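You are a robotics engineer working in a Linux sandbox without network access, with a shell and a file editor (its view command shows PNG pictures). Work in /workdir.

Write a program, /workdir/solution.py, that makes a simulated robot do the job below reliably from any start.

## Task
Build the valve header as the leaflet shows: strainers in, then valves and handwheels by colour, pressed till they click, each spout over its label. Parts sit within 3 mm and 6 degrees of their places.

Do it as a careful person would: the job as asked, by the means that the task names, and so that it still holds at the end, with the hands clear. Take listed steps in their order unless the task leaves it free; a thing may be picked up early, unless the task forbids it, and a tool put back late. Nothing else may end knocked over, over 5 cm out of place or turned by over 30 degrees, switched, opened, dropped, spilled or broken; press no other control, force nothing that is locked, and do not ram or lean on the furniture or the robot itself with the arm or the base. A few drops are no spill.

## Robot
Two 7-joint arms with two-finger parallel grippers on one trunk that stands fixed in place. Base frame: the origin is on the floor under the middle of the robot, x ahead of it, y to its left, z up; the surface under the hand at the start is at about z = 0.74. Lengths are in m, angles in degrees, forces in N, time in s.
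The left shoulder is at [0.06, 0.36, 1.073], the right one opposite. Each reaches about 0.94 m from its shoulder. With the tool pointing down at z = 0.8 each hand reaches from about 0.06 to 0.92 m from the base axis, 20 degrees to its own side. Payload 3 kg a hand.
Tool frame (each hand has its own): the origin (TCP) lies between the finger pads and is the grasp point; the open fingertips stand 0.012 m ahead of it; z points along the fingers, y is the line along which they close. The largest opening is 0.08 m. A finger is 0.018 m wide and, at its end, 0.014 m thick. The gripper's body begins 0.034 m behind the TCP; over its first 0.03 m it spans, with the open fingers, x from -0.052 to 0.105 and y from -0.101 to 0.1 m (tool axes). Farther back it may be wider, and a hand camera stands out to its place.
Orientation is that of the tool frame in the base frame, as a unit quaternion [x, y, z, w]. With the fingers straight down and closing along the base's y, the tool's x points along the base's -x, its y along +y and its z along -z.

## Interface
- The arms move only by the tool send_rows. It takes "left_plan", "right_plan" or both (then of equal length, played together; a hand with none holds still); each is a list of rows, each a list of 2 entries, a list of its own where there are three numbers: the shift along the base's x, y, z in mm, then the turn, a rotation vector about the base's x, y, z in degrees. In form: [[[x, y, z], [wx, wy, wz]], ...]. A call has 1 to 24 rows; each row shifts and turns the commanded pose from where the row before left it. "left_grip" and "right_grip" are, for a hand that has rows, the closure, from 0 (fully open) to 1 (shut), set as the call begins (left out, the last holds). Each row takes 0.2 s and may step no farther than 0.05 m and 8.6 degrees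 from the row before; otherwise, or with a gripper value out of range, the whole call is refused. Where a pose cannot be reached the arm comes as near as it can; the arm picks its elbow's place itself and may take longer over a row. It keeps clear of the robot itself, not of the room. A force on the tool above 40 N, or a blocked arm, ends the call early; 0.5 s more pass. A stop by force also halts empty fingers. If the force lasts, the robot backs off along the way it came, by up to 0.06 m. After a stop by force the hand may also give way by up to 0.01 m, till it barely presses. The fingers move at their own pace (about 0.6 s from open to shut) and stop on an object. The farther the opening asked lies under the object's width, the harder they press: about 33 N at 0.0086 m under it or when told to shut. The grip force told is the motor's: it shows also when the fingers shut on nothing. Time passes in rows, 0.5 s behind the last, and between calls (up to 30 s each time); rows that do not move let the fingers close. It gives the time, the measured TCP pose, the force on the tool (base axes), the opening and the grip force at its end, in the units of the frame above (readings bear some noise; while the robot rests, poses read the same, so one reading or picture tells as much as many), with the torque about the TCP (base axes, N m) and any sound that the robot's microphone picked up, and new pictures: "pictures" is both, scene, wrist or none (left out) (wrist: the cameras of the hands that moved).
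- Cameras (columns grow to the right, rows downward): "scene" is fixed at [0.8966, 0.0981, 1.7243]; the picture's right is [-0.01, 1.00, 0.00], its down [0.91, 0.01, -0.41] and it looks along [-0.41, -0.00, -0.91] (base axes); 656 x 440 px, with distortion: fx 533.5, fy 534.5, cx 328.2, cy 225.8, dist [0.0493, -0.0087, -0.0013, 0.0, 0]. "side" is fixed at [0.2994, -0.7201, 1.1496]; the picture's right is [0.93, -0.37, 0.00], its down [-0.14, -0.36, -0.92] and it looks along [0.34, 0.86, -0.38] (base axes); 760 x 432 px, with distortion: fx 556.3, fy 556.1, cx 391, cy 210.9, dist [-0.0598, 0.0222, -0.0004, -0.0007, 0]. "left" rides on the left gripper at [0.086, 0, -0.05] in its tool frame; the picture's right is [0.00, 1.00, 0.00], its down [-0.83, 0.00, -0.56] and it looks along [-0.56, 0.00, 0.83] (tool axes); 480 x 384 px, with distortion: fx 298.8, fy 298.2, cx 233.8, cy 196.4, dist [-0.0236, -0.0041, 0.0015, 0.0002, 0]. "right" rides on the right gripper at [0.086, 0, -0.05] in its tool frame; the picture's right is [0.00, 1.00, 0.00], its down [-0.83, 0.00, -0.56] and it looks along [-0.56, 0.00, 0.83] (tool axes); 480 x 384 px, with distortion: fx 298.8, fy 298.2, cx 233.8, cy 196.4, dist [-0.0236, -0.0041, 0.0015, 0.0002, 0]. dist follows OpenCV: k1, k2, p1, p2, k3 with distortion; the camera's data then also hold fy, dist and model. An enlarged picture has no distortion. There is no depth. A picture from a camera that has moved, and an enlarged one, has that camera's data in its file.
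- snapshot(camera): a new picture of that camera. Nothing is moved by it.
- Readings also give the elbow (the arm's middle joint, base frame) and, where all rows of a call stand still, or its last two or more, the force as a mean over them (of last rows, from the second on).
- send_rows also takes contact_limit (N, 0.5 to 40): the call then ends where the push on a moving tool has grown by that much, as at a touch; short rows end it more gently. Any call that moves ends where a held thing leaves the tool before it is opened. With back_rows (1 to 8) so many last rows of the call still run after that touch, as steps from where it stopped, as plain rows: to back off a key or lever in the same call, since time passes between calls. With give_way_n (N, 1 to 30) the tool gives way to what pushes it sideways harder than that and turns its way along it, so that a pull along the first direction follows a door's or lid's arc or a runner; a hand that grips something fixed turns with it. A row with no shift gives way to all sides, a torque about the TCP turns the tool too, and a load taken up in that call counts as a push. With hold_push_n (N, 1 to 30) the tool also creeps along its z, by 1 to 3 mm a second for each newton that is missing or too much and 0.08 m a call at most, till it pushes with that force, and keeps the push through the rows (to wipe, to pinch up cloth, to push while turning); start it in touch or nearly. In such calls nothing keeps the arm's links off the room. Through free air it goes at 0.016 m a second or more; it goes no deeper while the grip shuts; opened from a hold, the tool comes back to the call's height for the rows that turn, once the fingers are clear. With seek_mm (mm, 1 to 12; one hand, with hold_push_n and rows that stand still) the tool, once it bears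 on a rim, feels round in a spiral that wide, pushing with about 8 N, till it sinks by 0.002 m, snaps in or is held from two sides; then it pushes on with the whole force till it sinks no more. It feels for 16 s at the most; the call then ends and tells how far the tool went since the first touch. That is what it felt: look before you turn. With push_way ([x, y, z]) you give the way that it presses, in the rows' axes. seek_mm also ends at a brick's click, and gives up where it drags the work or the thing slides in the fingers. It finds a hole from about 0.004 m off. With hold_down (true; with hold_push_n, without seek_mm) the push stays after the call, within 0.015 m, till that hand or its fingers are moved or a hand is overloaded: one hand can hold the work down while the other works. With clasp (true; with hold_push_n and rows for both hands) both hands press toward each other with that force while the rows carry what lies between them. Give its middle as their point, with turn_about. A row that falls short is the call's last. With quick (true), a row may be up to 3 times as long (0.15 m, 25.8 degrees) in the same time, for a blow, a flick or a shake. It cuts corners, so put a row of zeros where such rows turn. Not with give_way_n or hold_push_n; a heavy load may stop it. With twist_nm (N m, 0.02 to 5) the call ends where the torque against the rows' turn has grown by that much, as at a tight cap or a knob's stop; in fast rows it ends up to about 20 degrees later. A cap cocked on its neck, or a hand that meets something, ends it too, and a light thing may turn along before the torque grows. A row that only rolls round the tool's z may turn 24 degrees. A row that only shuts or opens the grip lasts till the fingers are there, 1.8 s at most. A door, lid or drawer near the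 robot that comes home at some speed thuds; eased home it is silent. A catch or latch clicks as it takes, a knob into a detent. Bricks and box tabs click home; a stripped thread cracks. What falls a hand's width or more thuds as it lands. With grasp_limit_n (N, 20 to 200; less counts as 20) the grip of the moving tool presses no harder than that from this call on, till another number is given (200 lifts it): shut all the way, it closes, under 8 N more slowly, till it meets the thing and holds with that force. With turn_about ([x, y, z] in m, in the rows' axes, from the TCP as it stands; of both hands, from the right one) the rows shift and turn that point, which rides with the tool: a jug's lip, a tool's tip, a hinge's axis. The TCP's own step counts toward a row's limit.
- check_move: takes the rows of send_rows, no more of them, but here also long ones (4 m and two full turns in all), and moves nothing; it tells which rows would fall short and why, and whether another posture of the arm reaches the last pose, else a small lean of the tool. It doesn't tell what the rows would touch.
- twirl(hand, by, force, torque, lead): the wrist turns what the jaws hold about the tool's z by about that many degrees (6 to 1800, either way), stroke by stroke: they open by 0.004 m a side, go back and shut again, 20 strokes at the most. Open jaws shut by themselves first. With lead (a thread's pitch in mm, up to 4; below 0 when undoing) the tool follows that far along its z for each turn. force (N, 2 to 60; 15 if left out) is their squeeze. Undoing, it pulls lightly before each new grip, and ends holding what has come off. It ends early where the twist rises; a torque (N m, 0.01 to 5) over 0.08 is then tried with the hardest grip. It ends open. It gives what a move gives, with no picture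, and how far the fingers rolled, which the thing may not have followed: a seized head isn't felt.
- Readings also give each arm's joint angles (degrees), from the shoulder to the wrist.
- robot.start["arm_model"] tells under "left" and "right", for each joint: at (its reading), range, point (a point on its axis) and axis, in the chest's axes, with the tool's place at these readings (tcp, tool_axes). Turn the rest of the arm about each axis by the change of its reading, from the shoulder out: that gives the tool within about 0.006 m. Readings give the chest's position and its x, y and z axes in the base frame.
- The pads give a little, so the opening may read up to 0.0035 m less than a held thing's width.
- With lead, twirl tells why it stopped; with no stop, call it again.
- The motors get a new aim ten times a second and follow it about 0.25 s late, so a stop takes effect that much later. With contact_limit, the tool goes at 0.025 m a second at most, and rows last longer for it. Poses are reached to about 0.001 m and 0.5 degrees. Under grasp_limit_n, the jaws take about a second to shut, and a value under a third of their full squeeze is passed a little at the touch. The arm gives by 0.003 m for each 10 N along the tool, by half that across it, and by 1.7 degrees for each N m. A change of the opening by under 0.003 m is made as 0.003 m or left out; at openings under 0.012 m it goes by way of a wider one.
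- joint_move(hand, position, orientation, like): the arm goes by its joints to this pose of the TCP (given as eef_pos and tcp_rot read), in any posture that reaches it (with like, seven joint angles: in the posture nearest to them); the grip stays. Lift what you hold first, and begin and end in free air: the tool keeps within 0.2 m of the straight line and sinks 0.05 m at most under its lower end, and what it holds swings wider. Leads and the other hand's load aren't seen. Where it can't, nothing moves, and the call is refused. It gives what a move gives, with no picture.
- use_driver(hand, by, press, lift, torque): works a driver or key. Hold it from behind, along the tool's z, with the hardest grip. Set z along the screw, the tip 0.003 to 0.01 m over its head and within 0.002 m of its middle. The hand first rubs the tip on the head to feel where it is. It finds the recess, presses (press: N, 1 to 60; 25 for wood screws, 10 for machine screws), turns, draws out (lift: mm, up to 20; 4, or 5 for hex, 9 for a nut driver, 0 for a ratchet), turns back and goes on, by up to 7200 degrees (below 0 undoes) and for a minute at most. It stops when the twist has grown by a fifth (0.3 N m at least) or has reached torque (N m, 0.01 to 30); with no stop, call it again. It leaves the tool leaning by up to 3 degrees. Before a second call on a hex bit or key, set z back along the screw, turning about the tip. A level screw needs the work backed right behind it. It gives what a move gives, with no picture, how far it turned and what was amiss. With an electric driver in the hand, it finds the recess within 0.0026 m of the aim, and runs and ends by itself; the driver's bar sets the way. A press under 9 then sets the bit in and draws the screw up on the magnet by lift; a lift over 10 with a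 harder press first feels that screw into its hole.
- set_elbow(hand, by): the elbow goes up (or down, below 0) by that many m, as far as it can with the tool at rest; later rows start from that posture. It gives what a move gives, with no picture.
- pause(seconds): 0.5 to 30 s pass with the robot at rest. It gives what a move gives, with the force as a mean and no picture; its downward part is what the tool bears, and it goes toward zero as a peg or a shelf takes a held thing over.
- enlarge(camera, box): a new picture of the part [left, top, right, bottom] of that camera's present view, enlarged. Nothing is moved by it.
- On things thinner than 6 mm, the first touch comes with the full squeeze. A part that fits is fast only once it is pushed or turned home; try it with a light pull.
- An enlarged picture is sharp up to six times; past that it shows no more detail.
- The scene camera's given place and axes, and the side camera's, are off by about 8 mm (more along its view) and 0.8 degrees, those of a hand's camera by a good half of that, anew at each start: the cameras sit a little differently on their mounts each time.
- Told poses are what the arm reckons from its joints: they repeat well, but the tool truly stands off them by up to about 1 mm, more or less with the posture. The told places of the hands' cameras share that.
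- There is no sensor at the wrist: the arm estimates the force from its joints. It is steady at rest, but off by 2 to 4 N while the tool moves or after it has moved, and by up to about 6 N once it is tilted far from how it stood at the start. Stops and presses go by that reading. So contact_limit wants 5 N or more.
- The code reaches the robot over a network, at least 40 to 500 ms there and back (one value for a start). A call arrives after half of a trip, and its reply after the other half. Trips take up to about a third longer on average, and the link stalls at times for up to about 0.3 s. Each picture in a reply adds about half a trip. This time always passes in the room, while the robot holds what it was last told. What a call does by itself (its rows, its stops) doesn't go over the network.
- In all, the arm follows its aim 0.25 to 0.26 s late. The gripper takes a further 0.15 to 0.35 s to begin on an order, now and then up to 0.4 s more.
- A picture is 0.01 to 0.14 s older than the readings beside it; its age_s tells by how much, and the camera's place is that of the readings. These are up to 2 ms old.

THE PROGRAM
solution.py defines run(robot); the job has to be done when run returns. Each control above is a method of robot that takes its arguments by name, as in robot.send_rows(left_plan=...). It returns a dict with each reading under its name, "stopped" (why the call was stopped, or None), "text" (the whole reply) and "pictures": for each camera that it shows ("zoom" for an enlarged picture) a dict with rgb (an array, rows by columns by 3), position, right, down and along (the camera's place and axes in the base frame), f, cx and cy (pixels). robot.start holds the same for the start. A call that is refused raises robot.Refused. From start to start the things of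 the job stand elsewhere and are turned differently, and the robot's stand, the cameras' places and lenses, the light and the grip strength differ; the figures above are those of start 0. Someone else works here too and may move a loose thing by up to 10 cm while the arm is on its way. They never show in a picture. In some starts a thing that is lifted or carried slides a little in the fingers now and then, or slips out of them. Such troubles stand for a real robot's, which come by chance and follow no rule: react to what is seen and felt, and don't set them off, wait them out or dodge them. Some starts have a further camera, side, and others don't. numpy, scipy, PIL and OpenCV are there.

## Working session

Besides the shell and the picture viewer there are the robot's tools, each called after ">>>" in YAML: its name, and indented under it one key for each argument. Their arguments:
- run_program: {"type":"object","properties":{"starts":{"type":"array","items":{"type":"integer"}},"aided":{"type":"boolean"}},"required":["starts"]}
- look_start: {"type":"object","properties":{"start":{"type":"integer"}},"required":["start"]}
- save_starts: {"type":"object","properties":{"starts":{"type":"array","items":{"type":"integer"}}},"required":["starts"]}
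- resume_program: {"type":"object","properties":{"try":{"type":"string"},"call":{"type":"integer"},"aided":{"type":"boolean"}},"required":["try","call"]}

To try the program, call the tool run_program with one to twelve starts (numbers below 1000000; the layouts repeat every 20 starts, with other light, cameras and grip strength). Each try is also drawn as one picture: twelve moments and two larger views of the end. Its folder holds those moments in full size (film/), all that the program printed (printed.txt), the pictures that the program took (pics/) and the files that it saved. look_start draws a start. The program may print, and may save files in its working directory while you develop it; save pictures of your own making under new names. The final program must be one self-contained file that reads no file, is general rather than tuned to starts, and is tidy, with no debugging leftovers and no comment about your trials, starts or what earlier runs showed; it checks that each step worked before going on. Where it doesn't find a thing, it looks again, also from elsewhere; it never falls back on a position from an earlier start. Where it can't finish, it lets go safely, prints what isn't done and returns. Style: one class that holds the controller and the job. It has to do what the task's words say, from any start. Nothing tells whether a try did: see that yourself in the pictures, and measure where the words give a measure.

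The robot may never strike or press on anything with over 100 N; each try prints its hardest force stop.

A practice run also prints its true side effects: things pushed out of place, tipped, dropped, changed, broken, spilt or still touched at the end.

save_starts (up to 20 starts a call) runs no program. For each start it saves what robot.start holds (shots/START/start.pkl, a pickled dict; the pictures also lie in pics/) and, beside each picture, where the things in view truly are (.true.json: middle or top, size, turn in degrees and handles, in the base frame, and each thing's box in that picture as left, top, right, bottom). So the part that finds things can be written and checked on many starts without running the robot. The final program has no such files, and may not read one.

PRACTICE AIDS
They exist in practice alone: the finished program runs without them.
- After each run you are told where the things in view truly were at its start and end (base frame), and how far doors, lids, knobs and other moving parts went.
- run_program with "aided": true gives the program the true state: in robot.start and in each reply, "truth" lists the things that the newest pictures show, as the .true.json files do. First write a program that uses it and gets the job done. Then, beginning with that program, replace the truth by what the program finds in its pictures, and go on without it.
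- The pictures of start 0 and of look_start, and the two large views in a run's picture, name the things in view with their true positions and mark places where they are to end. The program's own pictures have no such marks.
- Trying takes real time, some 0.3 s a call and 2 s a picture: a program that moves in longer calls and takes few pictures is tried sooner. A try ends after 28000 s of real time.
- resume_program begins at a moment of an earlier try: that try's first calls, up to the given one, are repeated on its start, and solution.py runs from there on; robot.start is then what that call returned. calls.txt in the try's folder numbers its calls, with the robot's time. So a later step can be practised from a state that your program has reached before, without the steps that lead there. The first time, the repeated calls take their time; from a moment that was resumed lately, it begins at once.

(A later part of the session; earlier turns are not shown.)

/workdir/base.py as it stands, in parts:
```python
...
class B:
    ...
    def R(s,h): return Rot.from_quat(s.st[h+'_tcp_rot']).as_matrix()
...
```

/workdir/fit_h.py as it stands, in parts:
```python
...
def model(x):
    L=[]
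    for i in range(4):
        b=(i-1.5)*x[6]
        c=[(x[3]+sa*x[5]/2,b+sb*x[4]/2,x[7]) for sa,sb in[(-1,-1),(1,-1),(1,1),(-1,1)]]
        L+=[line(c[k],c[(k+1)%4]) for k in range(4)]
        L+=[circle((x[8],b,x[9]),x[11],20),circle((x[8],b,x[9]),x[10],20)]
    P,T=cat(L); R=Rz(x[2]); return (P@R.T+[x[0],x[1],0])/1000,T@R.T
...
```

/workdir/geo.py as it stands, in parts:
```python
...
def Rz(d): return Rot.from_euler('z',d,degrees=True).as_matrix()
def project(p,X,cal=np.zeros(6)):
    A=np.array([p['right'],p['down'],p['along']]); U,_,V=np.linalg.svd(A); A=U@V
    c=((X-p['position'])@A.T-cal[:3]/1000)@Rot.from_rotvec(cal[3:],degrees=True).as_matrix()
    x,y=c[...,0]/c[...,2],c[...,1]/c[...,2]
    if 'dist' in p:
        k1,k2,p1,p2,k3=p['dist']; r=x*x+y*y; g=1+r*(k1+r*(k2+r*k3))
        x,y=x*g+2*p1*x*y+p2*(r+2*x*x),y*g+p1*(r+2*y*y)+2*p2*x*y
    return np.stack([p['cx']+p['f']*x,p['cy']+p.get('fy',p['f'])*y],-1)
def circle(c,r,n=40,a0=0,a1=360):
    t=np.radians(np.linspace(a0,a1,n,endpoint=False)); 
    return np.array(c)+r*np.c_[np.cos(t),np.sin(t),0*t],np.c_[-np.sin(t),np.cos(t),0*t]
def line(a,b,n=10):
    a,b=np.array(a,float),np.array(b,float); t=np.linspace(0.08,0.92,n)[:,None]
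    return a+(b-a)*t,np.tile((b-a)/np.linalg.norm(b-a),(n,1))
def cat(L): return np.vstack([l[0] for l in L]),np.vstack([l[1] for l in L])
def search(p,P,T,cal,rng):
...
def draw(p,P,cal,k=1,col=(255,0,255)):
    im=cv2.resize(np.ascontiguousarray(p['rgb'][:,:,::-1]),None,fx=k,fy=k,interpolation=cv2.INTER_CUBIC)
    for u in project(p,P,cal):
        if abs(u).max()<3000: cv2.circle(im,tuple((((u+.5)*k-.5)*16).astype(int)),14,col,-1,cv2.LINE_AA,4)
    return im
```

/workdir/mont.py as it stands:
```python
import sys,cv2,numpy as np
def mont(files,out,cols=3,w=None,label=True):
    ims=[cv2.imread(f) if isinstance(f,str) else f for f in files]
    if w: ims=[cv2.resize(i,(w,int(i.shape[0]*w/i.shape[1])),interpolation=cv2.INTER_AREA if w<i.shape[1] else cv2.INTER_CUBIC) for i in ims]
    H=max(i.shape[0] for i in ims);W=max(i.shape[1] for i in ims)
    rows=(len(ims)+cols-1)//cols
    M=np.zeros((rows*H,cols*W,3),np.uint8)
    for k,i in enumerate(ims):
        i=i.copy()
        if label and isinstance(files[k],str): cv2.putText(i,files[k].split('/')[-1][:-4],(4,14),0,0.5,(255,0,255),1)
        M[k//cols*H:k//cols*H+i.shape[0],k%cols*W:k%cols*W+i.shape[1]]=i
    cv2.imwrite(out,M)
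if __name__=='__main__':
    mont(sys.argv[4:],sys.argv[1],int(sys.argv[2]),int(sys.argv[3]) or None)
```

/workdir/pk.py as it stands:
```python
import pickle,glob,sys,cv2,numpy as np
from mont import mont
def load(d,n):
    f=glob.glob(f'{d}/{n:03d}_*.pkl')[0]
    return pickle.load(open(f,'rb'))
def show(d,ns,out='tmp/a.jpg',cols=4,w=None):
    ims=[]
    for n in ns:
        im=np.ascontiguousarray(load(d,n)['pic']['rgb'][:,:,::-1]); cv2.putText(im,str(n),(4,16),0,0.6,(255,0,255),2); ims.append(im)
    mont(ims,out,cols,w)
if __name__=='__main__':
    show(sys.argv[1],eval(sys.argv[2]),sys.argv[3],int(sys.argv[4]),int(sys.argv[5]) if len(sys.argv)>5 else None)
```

```bash
cd /workdir; python3 pk.py runs/006_start0 "[3,4,5,6,7,8,9,13,18]" tmp/b.jpg 3 520; python3 -c "
from pk import load
for n in (7,9,10,13,15,16,17,18): print(n,[t for t in load('runs/006_start0',n)['truth'] if 'green' in t['name']])" | sed "s/'size': [^]]*\], //g"
```

```text
7 [{'name': 'green push-fit valve', 'centre': [0.616, -0.042, 0.827], 'yaw': -93.0, 'tilt': 4, 'foot_top_z': [0.789, 0.864]}, {'name': 'green handwheel', 'centre': [0.557, -0.18, 0.753], 'yaw': -90.0, 'tilt': 0, 'foot_top_z': [0.745, 0.762]}]
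9 [{'name': 'green push-fit valve', 'centre': [0.616, -0.042, 0.827], 'yaw': -93.0, 'tilt': 4, 'foot_top_z': [0.789, 0.864]}, {'name': 'green handwheel', 'centre': [0.557, -0.18, 0.753], 'yaw': -90.0, 'tilt': 0, 'foot_top_z': [0.745, 0.762]}]
10 [{'name': 'green push-fit valve', 'centre': [0.616, -0.042, 0.827], 'yaw': -93.0, 'tilt': 4, 'foot_top_z': [0.789, 0.864]}, {'name': 'green handwheel', 'centre': [0.557, -0.18, 0.753], 'yaw': -90.0, 'tilt': 0, 'foot_top_z': [0.745, 0.762]}]
13 [{'name': 'green push-fit valve', 'centre': [0.616, -0.042, 0.827], 'yaw': -93.0, 'tilt': 4, 'foot_top_z': [0.789, 0.864]}, {'name': 'green handwheel', 'centre': [0.554, -0.197, 0.753], 'yaw': -91.0, 'tilt': 0, 'foot_top_z': [0.745, 0.762]}]
15 [{'name': 'green push-fit valve', 'centre': [0.616, -0.042, 0.827], 'yaw': -93.0, 'tilt': 4, 'foot_top_z': [0.789, 0.864]}, {'name': 'green handwheel', 'centre': [0.554, -0.197, 0.753], 'yaw': -91.0, 'tilt': 0, 'foot_top_z': [0.745, 0.762]}]
16 [{'name': 'green push-fit valve', 'centre': [0.616, -0.042, 0.827], 'yaw': -93.0, 'tilt': 4, 'foot_top_z': [0.789, 0.864]}, {'name': 'green handwheel', 'centre': [0.554, -0.197, 0.753], 'yaw': -91.0, 'tilt': 0, 'foot_top_z': [0.745, 0.762]}]
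17 [{'name': 'green push-fit valve', 'centre': [0.616, -0.042, 0.827], 'yaw': -93.0, 'tilt': 4, 'foot_top_z': [0.789, 0.864]}, {'name': 'green handwheel', 'centre': [0.554, -0.197, 0.753], 'yaw': -91.0, 'tilt': 0, 'foot_top_z': [0.745, 0.762]}]
18 [{'name': 'green push-fit valve', 'centre': [0.616, -0.042, 0.827], 'yaw': -93.0, 'tilt': 4, 'foot_top_z': [0.789, 0.864]}, {'name': 'green handwheel', 'centre': [0.554, -0.197, 0.753], 'yaw': -91.0, 'tilt': 0, 'foot_top_z': [0.745, 0.762]}]
```

View /workdir/tmp/b.jpg

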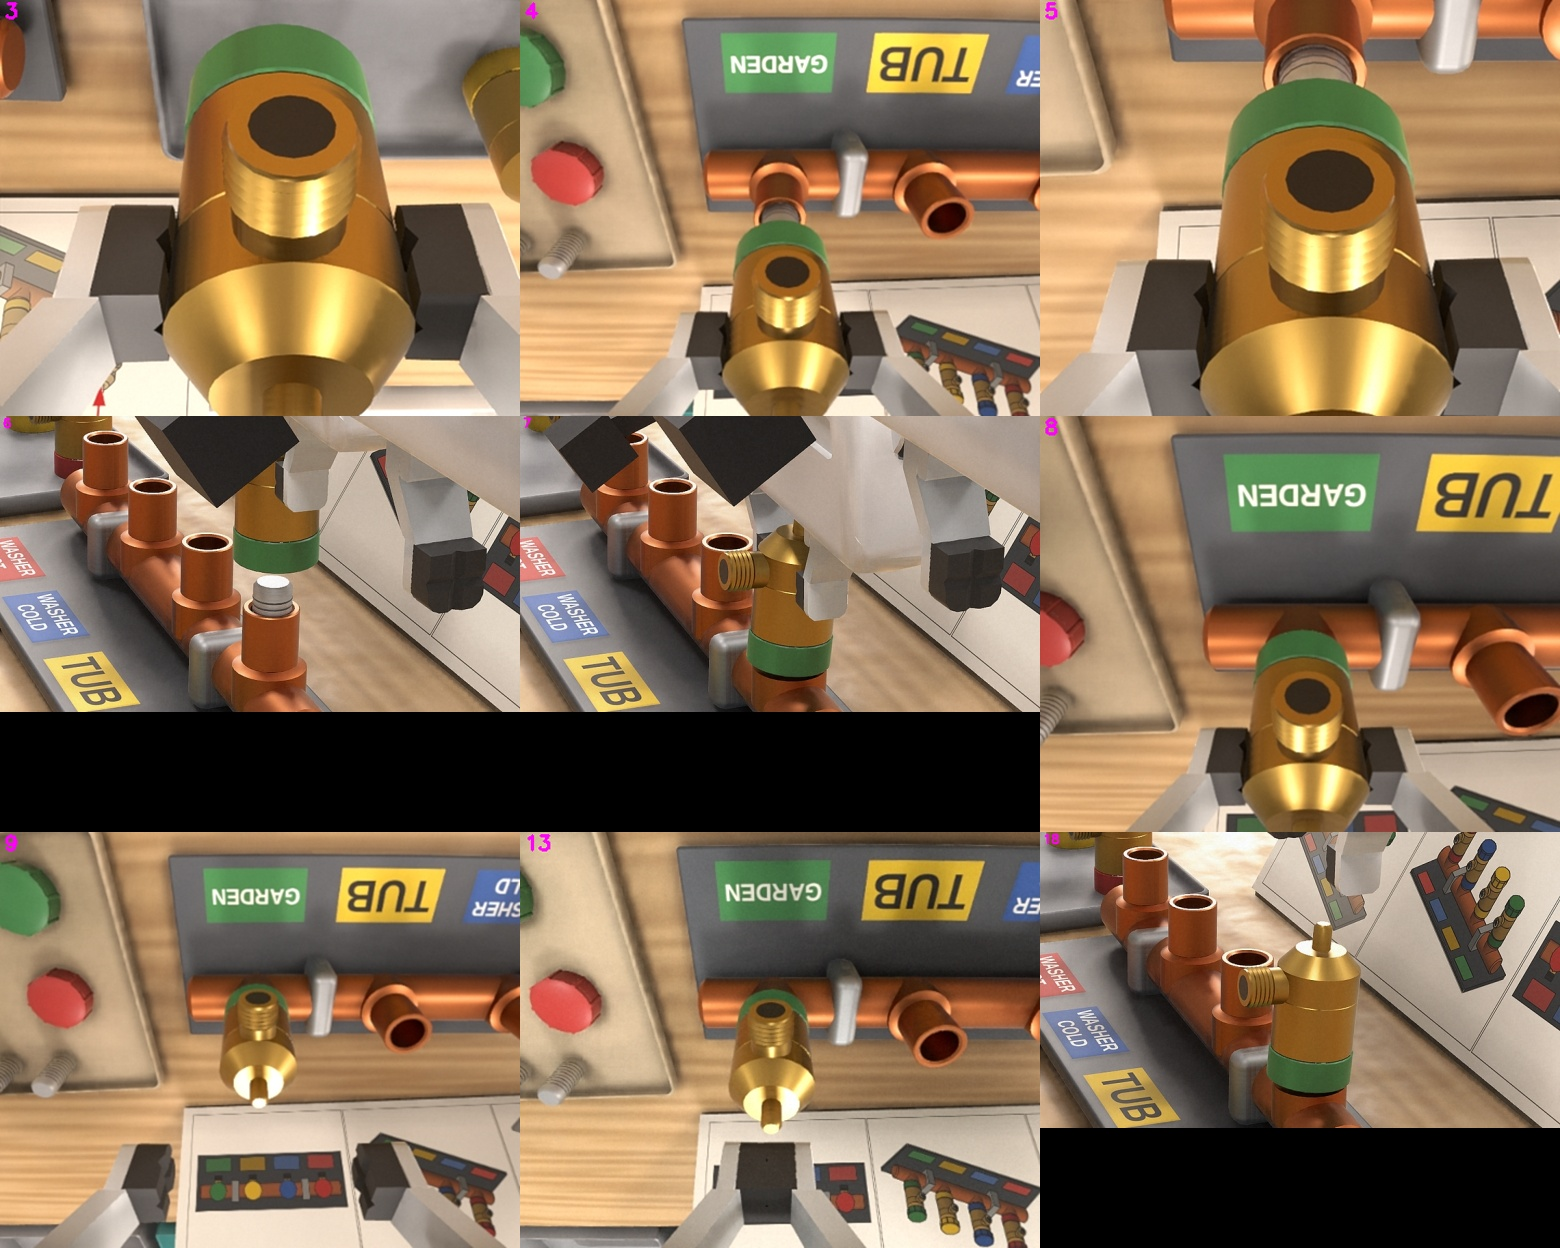

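```bash
cd /workdir; cat > meas.py <<'EOF'
# overlay candidate profiles on pictures and scan ring parameters
from geo import *
import sys
def P_(d,n):
    p=dict(load(d,n)['pic']); p['cx']-=.5; p['cy']-=.5; return p
A,B,C='runs/003_start0','runs/004_start0','runs/006_start0'
def header(x,la=-37,lz=752.4,pa=21,ri=9.1):
    L=[]
    for i in range(4):
        b=(i-1.5)*80
        c=[(la+sa*15,b+sb*30,lz) for sa,sb in[(-1,-1),(1,-1),(1,1),(-1,1)]]
        L+=[line(c[k],c[(k+1)%4]) for k in range(4)]+[circle((pa,b,816),ri,20)]
    P,T=cat(L); R=Rz(x[2]); return (P@R.T+[x[0],x[1],0])/1000,T@R.T
def solve(x0,model,pics,calf,prior,rngs):
    x=np.array(x0,float)
    for rng in rngs:
        obs=[search(p,*model(x,k),calf(x),rng*(p['f']/298.8)**.7) for k,p in enumerate(pics)]
        def res(y): return np.concatenate([((project(p,model(y,k)[0],calf(y))-e)*n).sum(1)[ok]/(p['f']/298.8)**.5 for k,(p,(e,n,ok)) in enumerate(zip(pics,obs))]+[(y-x0)/prior*0.3])
        s=least_squares(res,x,loss='cauchy',f_scale=max(0.3,rng/4)); x=s.x
    print('med res',np.median(abs(s.fun)).round(3))
    return x
if __name__=='__main__':
    pics=[P_(A,n) for n in range(4,16)]
    x0=np.r_[608,78,-2.8,3,.8,-5.4,-.3,-.75,0,-37,752.4,9.1]
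    x=solve(x0,lambda x,k:header(x,x[9],x[10],21,x[11]),pics,lambda x:x[3:9],np.r_[9,9,9,4,4,4,1,1,1,3,3,3],[4,3,2,2,2])
    print(x.round(2)); hx=x[:3]
    pics=[P_(C,n) for n in (4,8,9)]+[P_(B,14),P_(B,18)]
    y=solve(np.zeros(6),lambda y,k:header(hx,x[9],x[10],21,x[11]),pics,lambda y:y,np.r_[4,4,4,1,1,1],[14,14,10,10,8,6,4,3,2,2])
    print(y.round(2))
    mont([draw(p,header(hx,x[9],x[10])[0],y) for p in pics[:3]],'tmp/a.jpg',3)
EOF
python3 meas.py
```

```text
med res 0.243
[ 6.0827e+02  7.7820e+01 -2.8000e+00  3.1300e+00  8.4000e-01 -5.2200e+00
 -2.7000e-01 -7.7000e-01 -5.0000e-02 -3.7020e+01  7.5247e+02  9.0700e+00]
med res 0.248
[-3.67  1.22 -6.35 -0.05  0.04  0.25]
```

```bash
cd /workdir; cat > meas2.py <<'EOF'
from meas import *
np.set_printoptions(suppress=True,linewidth=150)
cR=np.array([3.13,.84,-5.22,-.27,-.77,-.05]); cL=np.array([-3.67,1.22,-6.35,-.05,.04,.25])
def arcs(eye,c,items):
    e=eye*1000-c; phi=np.degrees(np.arctan2(e[1],e[0])); d=np.hypot(e[0],e[1]); L=[]
    for it in items:
        r=it[1]; lim=np.degrees(np.arccos(min(r/d,1)))
        if it[0]=='full': L.append(circle(c+[0,0,it[2]],r,40))
        if it[0]=='front': L.append(circle(c+[0,0,it[2]],r,20,phi-lim*.9,phi+lim))
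        if it[0]=='back': L.append(circle(c+[0,0,it[2]],r,20,phi+lim,phi+360-lim))
        if it[0]=='side':
            for s in(-1,1):
                v=r*np.array([np.cos(np.radians(phi+s*lim)),np.sin(np.radians(phi+s*lim)),0]); L.append(line(c+v+[0,0,it[2]],c+v+[0,0,it[3]]))
    P,T=cat(L); return P/1000,T
if __name__=='__main__':
    # valve
    pics=[P_(A,n) for n in (22,23,24,25,21)]
    def m(x,k):
        return arcs(pics[k]['position'],np.r_[x[:2],745],[('front',x[2],x[3]),('front',x[2],x[4]),('full',x[5],x[6]),('full',x[7],x[8]),('side',x[9],61,69),('full',x[10],x[11]),('side',x[12],14,30),('side',x[5],34,51),('front',x[5],x[13])])
    x0=np.r_[579.5,335,18.5,0,12,17.8,52,10,60,3.7,2.7,72,17.5,33]
    x=solve(x0,m,pics,lambda x:cL,np.r_[3,3,np.ones(12)*1.5],[3,3,2,2,1.5,1.5]); print('valve',x.round(2))
    ims=[draw(pics[k],m(x,k)[0],cL,2) for k in (1,3)]
    pics=[P_(A,n) for n in (19,20,17,16)]
    def m(x,k): return arcs(pics[k]['position'],np.r_[x[:2],745],[('front',x[2],x[3]),('full',x[4],x[5]),('side',x[2],1,13)])
    x=solve(np.r_[623,-180,18.5,0,18.5,14],m,pics,lambda x:cR,np.r_[3,3,np.ones(4)*1.5],[3,3,2,2,1.5,1.5]); print('wheel',x.round(2))
    ims+=[draw(pics[k],m(x,k)[0],cR,2) for k in (1,)]
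    pics=[P_(A,n) for n in (18,17,19,16)]
    def m(x,k): return arcs(pics[k]['position'],np.r_[x[:2],745],[('front',x[2],x[3]),('full',x[4],x[5]),('side',x[2],3,33),('back',x[2],x[6])])
    x=solve(np.r_[681,-202,8.3,2,6.5,38,35],m,pics,lambda x:cR,np.r_[3,3,1,1,1,.01,1],[3,3,2,2,1.5,1.5]); print('strainer',x.round(2))
    ims+=[draw(pics[k],m(x,k)[0],cR,2) for k in (0,)]
    mont(ims,'tmp/a.jpg',2,800)
    # stripes
    p=pics[0]; z=np.arange(0,38,0.05); c=np.r_[x[:2],745]; e=p['position']*1000-c; e[2]=0; e/=np.linalg.norm(e)
    u=project(p,(c+e*(x[2]+.1)+z[:,None]*[0,0,1])/1000,cR).astype(np.float32)
    v=cv2.remap(p['rgb'].astype(np.float32).mean(2),u[None,:,0],u[None,:,1],cv2.INTER_CUBIC)[0]
    from scipy.signal import find_peaks
    print(z[find_peaks(-v,prominence=20)[0]])
EOF
python3 meas2.py
```

```text
med res 0.443
valve [579.66 334.44  17.72   3.42   3.42  17.58  55.23  10.8   63.19   3.72   2.74  74.3   17.35  31.28]
med res 0.274
wheel [ 624.72 -180.6    19.68    1.4    19.52   15.62]
med res 0.292
strainer [ 683.38 -202.67    8.83   -1.53    7.06   38.     36.11]
[ 1.65  6.95 10.   13.   16.05 18.95 22.   25.2  28.1  31.05]
```

View /workdir/tmp/a.jpg

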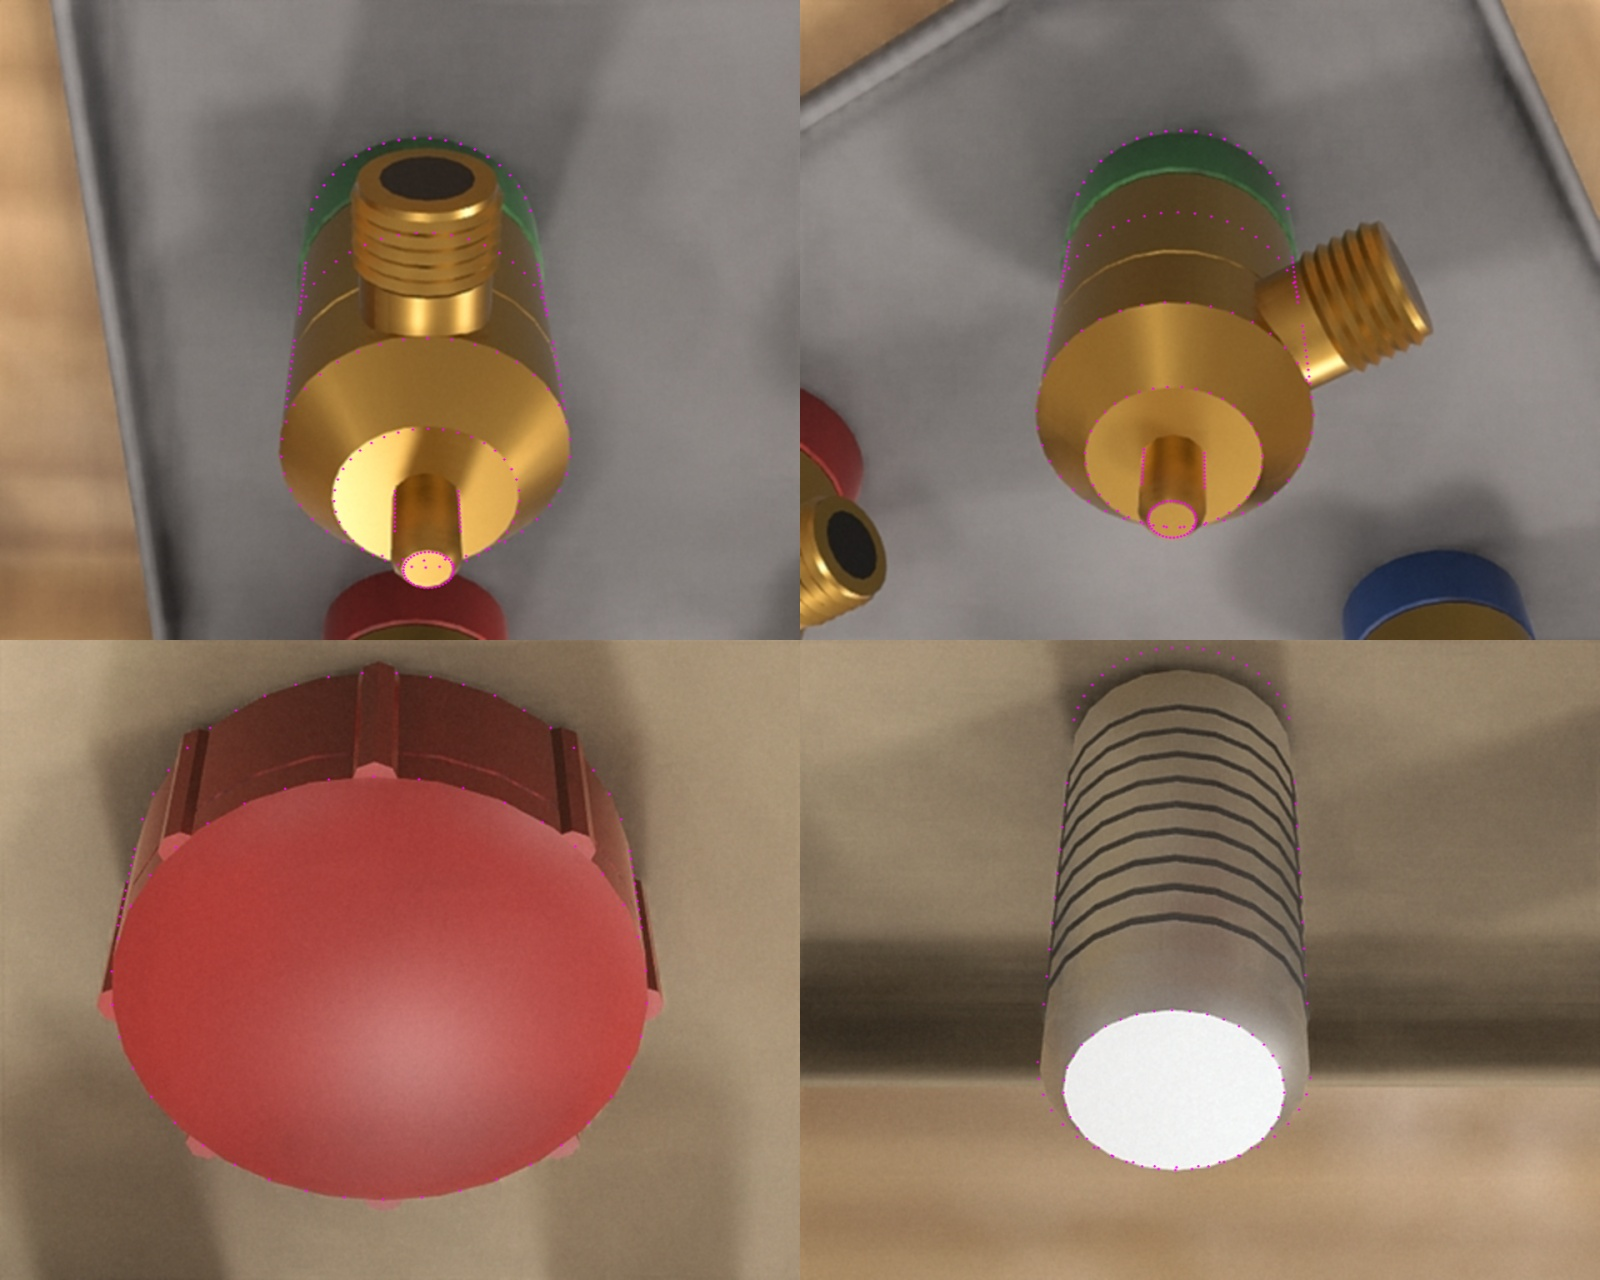

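```bash
cd /workdir; cat > meas3.py <<'EOF'
from meas2 import *
def run(name,views,items,g0,gs,rngs=(3,3,2,2,1.5,1.5,1,1)):
    pics=[]; 
    for d,n,c,cal,s in views:
        p=P_(d,n); A_=np.array([p['right'],p['down'],p['along']]).T
        p['position']=p['position']+A_@cal[:3]/1000; A_=A_@Rot.from_rotvec(cal[3:],degrees=True).as_matrix(); p['right'],p['down'],p['along']=A_.T
        pics.append(p)
    ng=len(g0); C0=[]
    for p,v in zip(pics,views):   # coarse 2D alignment
        c=np.array(v[2],float); best=[]
        im=cv2.GaussianBlur(p['rgb'].astype(np.float32),(0,0),1.5); g=np.sqrt((cv2.Sobel(im,-1,1,0)**2+cv2.Sobel(im,-1,0,1)**2).sum(2)); g=np.minimum(g,60)
        u=project(p,arcs(p['position'],c,items(g0))[0]); D=np.linalg.norm(c-p['position']*1000); R=int(v[4]*p['f']/D)
        sc={(a,b):g[np.clip(u[:,1]+b,0,g.shape[0]-1).astype(int),np.clip(u[:,0]+a,0,g.shape[1]-1).astype(int)].mean() for a in range(-R,R+1) for b in range(-R,R+1)}
        a,b=max(sc,key=sc.get); C0.append(c+(a*p['right']+b*p['down'])*D/p['f'])
    x0=np.r_[g0,np.concatenate(C0)]; pr=np.r_[gs,np.concatenate([[v[4]/2]*3 for v in views])]
    m=lambda x,k: arcs(pics[k]['position'],x[ng+3*k:ng+3*k+3],items(x[:ng]))
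    x=solve(x0,m,pics,lambda x:np.zeros(6),pr,rngs); print(name,x[:ng].round(2)); print((x[ng:].reshape(-1,3)-[v[2] for v in views]).round(1).tolist())
    return [draw(p,m(x,k)[0],np.zeros(6),2) for k,p in enumerate(pics)],pics,x
Z=np.zeros(6)
if __name__=='__main__':
    ims,_,_=run('valve',[(A,2,(579.5,335,745),Z,22),(A,23,(579.5,335,745),cL,4),(A,25,(579.5,335,745),cL,4),(C,3,(579.8,333.7,853),cL,4),(C,5,(623.1,-42.9,839.2),cL,4)],
      lambda g:[('front',g[0],0),('front',g[0],g[1]),('side',g[0],1,11),('front',g[2],g[3]),('front',g[4],g[5]),('side',g[6],62,69),('full',g[7],g[8]),('side',g[9],14,30),('side',g[2],39,51),('front',g[2],g[10])],
      np.r_[18.3,12,17.7,52.5,10.8,60.5,3.7,2.7,71.7,17.5,37],np.ones(11)*1.5)
    o=ims[:4]
    ims,_,_=run('wheel',[(A,1,(557,-270,745),Z,22),(A,20,(623,-180,745),cR,4),(B,20,(557,-180,745),cR,3),(A,19,(623,-180,745),cR,4)],
      lambda g:[('front',g[0],0),('front',g[1],g[2]),('back',g[1],g[2])],np.r_[19.2,19.2,14],np.ones(3)*1.5)
    o+=ims[:2]
    ims,pics,x=run('strainer',[(A,0,(681,-294,745),Z,22),(A,18,(681,-202,745),cR,4),(B,3,(680,-156,835),cR,4)],
      lambda g:[('front',g[0],g[1]),('full',g[2],38),('side',g[0],4,33),('back',g[0],g[3])],np.r_[8.4,3,6.8,35],np.ones(4)*1.)
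    o+=ims
    from scipy.signal import find_peaks
    for k,p in enumerate(pics):
        z=np.arange(0,38,0.05); c=x[4+3*k:7+3*k]; e=p['position']*1000-c; e[2]=0; e/=np.linalg.norm(e)
        u=project(p,(c+e*(x[0]+.05)+z[:,None]*[0,0,1])/1000).astype(np.float32)
        v=cv2.remap(p['rgb'].astype(np.float32).mean(2),u[None,:,0],u[None,:,1],cv2.INTER_CUBIC)[0]
        print(z[find_peaks(-v,prominence=15)[0]])
    mont(o,'tmp/a.jpg',3,660)
EOF
python3 meas3.py
```

```text
med res 0.198
valve [18.25 14.21 17.96 51.71 10.95 59.74  3.96  2.79 71.35 17.82 38.17]
[[12.3, 5.1, 4.1], [1.7, -0.7, 1.2], [1.3, 1.1, 0.9], [1.3, 0.3, 2.1], [1.3, -0.3, 1.4]]
med res 0.109
wheel [19.47 19.48 14.51]
[[7.0, 5.0, 1.2], [1.6, -0.6, 1.3], [1.6, -0.9, 1.6], [1.6, -0.4, 1.3]]
med res 0.201
strainer [ 8.53  1.91  6.94 36.31]
[[3.6, 0.6, 3.0], [1.2, -0.6, 1.2], [1.3, -0.6, 1.2]]
[ 1.35  7.2  10.4  13.1  16.05 19.05 22.1  23.65 24.95 27.95 30.95]
[ 1.75  7.15 10.2  13.15 16.2  19.1  22.15 25.2  28.2  31.15 32.95]
[ 1.15  7.15  9.8  12.85 15.8  18.75 21.8  24.75 27.75 30.8 ]
```

View /workdir/tmp/a.jpg

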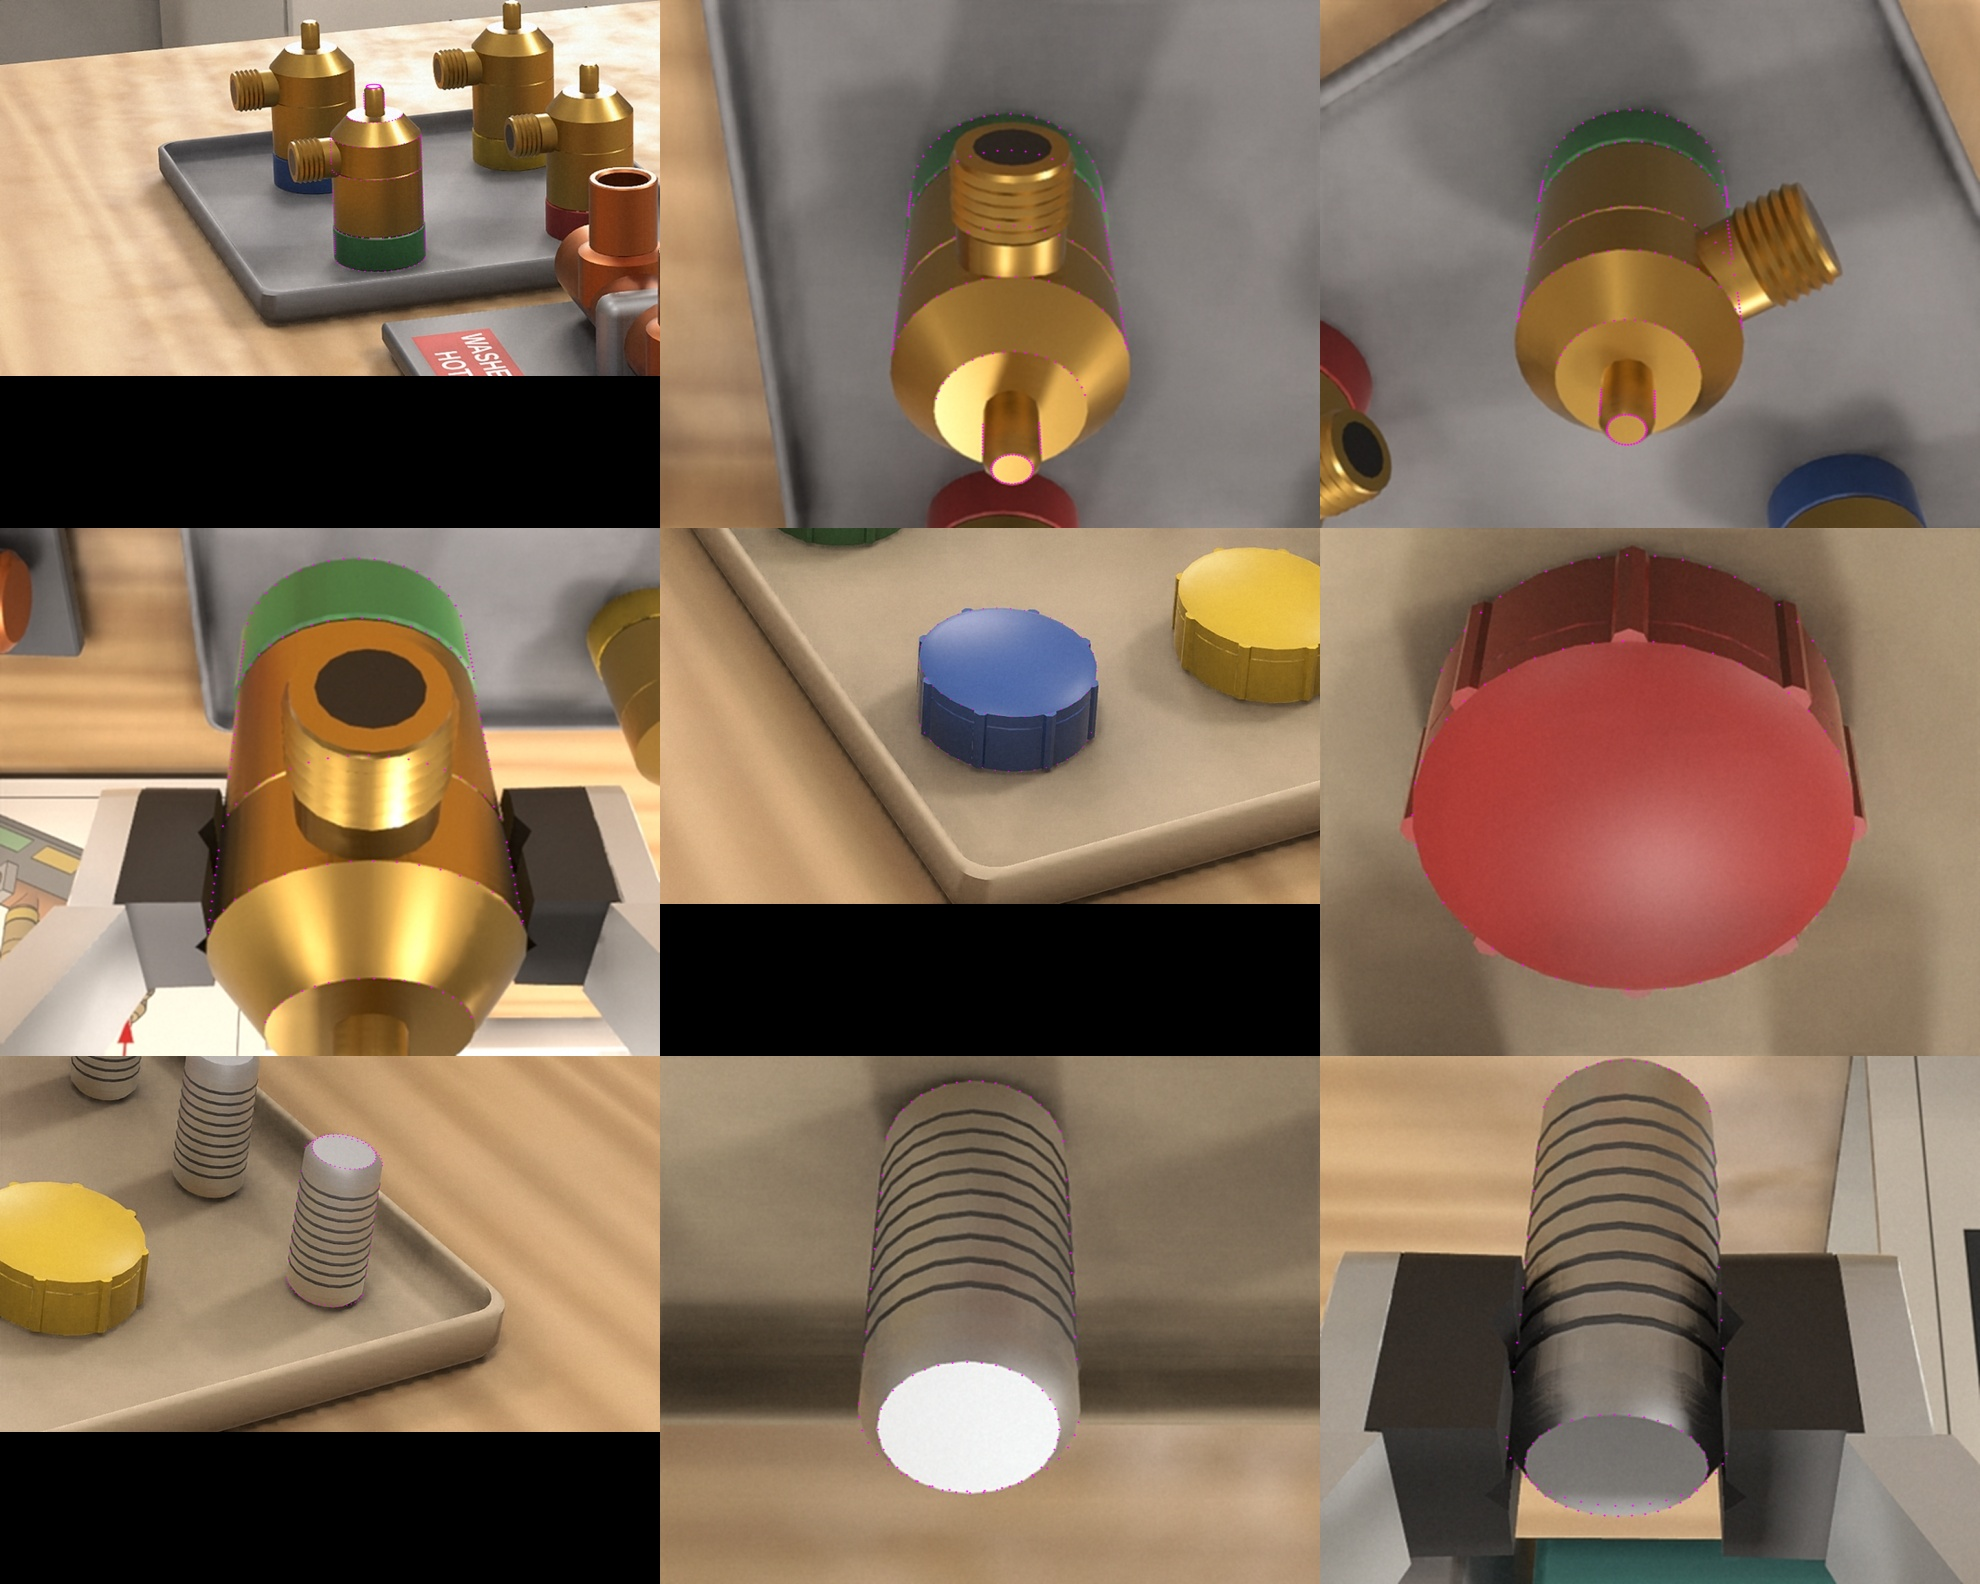

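```bash
cd /workdir; cat > meas4.py <<'EOF'
from meas2 import *
def tool(d,n):
    r=load(d,n); p=P_(d,n); h=r['cam']; st=r['st']
    R=Rot.from_quat(st[h+'_tcp_rot']).as_matrix(); t=np.array(st[h+'_eef_pos'])
    p['position']=(p['position']-t)@R
    for k in('right','down','along'): p[k]=p[k]@R
    p['w']=st[h+'_grip_width']*1000
    return p
pics=[tool(A,4),tool(A,10),tool(A,16),tool(B,8),tool(B,3),tool(B,5),tool(B,19),tool(B,0)]
print([ (p['position']*1000).round(2) for p in pics[:3]],pics[0]['along'],[p['w'] for p in pics])
def m(x,k):
    w=pics[k]['w']/2; L=[]
    for s in(-1,1):
        L+=[line((9,s*(w+x[3]),12),(9,s*(w+x[3]),x[4])),line((9,s*(w+1),x[4]),(9,s*(w+x[3]),x[4])),line((9,s*(w+1),12),(9,s*(w+13),12))]
        if w>10: L+=[line((9,s*w,12),(9,s*w,5),5),line((9,s*w,-3),(9,s*w,x[4]),5)]
    P,T=cat(L); return P/1000,T
x=solve(np.r_[3.1,2.6,-5.2,9,-6.5],m,pics,lambda x:np.r_[x[:3],cR[3:]],np.r_[3,3,3,3,3],[5,4,3,3,2,2,1.5,1.5]); print(x.round(2))
ims=[draw(pics[k],m(x,k)[0],np.r_[x[:3],cR[3:]],4 if k!=4 else 2) for k in (0,3,4)]
mont([ims[0][1080:1500,60:700],ims[0][1080:1500,1280:1920],ims[1][1080:1500,440:1080],ims[2][250:700,:640]],'tmp/a.jpg',2)
EOF
python3 meas4.py
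```

```text
[array([ 85.5 ,  -0.37, -49.93]), array([ 85.31,  -1.48, -50.45]), array([ 85.41,  -0.99, -50.49])] [-0.5630523   0.00217833  0.82637397] [80.0, 80.0, 80.0, 35.4, 16.299999999999997, 16.299999999999997, 63.9, 35.8]
med res 0.697
[ 3.71  0.51 -8.18  9.59 -0.75]
```

View /workdir/tmp/a.jpg

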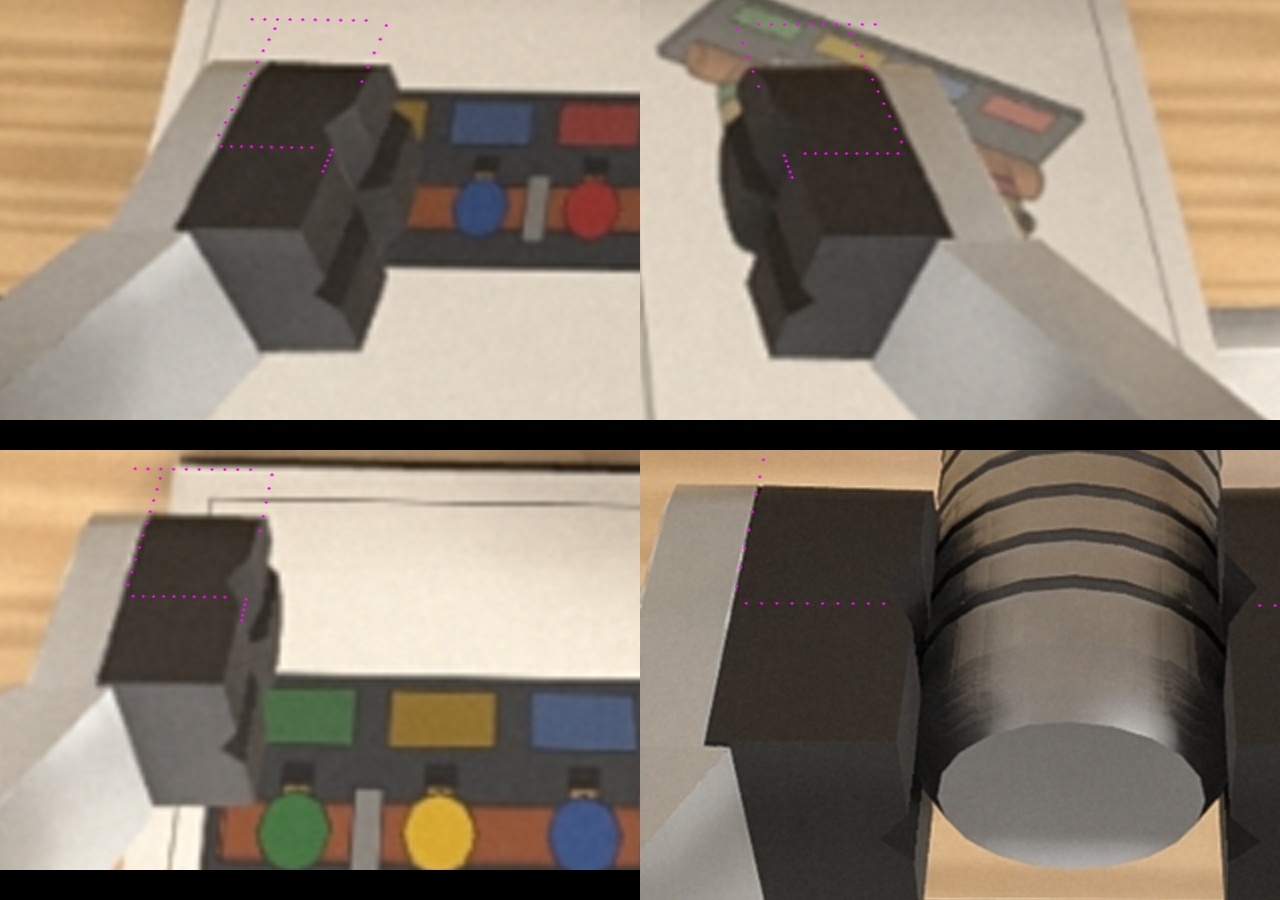

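```bash
cd /workdir; cat > meas4.py <<'EOF'
from meas2 import *
import pickle
out=[]
for i in range(20):
    s=pickle.load(open(f'shots/{i}/start.pkl','rb'))
    for h in('left','right'):
        p=s['pictures'][h]; R=Rot.from_quat(s[h+'_tcp_rot']).as_matrix(); t=np.array(s[h+'_eef_pos'])
        out.append(np.r_[(p['position']-t)@R*1000,p['along']@R,p['right']@R])
out=np.array(out); print(out.mean(0).round(4),out.std(0).round(4))
M=out.mean(0); al=np.array([M[3],0,M[5]]); al/=np.linalg.norm(al); print(np.degrees(np.arctan2(-al[0],al[2])))
def tool(p,w):
    p=dict(p); p['position']=np.array([M[0],0,M[2]])/1000; p['along']=al; p['right']=np.array([0,1.,0]); p['down']=np.cross(al,p['right']); p['w']=w; return p
pics=[tool(P_(d,n),load(d,n)['st']['right_grip_width']*1000) for d,n in [(A,4),(A,10),(A,16),(B,8),(B,3),(B,5),(B,19),(B,0)]]
def m(x,k):
    w=pics[k]['w']/2; L=[]
    for s in(-1,1):
        L+=[line((x[6],s*(w+x[3]),x[5]),(x[6],s*(w+x[3]),x[4])),line((x[6],s*(w+2),x[4]),(x[6],s*(w+x[3]),x[4])),line((x[6],s*(w+1),x[5]),(x[6],s*(w+x[3]),x[5]))]
        L+=[line((-x[6],s*(w+2),x[4]),(-x[6],s*(w+8),x[4]))]
    P,T=cat(L); return P/1000,T
x=solve(np.r_[3.13,.84,-5.22,9,-8,9,9],m,pics,lambda x:np.r_[x[:3],cR[3:]],np.r_[3,.01,3,3,3,3,3],[5,4,3,3,2,2,1.5,1.5]); print(x.round(2))
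ims=[draw(pics[k],m(x,k)[0],np.r_[x[:3],cR[3:]],4 if k!=4 else 2) for k in (0,3,4)]
mont([ims[0][1080:1500,60:700],ims[0][1080:1500,1280:1920],ims[1][1080:1500,440:1080],ims[2][250:750,:640]],'tmp/a.jpg',2,480)
EOF
python3 meas4.py
```

```text
[ 86.1825  -0.1057 -50.755   -0.5624   0.0002   0.8269   0.0004   1.      -0.    ] [0.5224 0.5957 0.2698 0.0008 0.001  0.0006 0.001  0.     0.001 ]
34.21998744310008
med res 0.246
[ 3.04  0.84 -6.47  9.53 -7.45  7.65  8.84]
```

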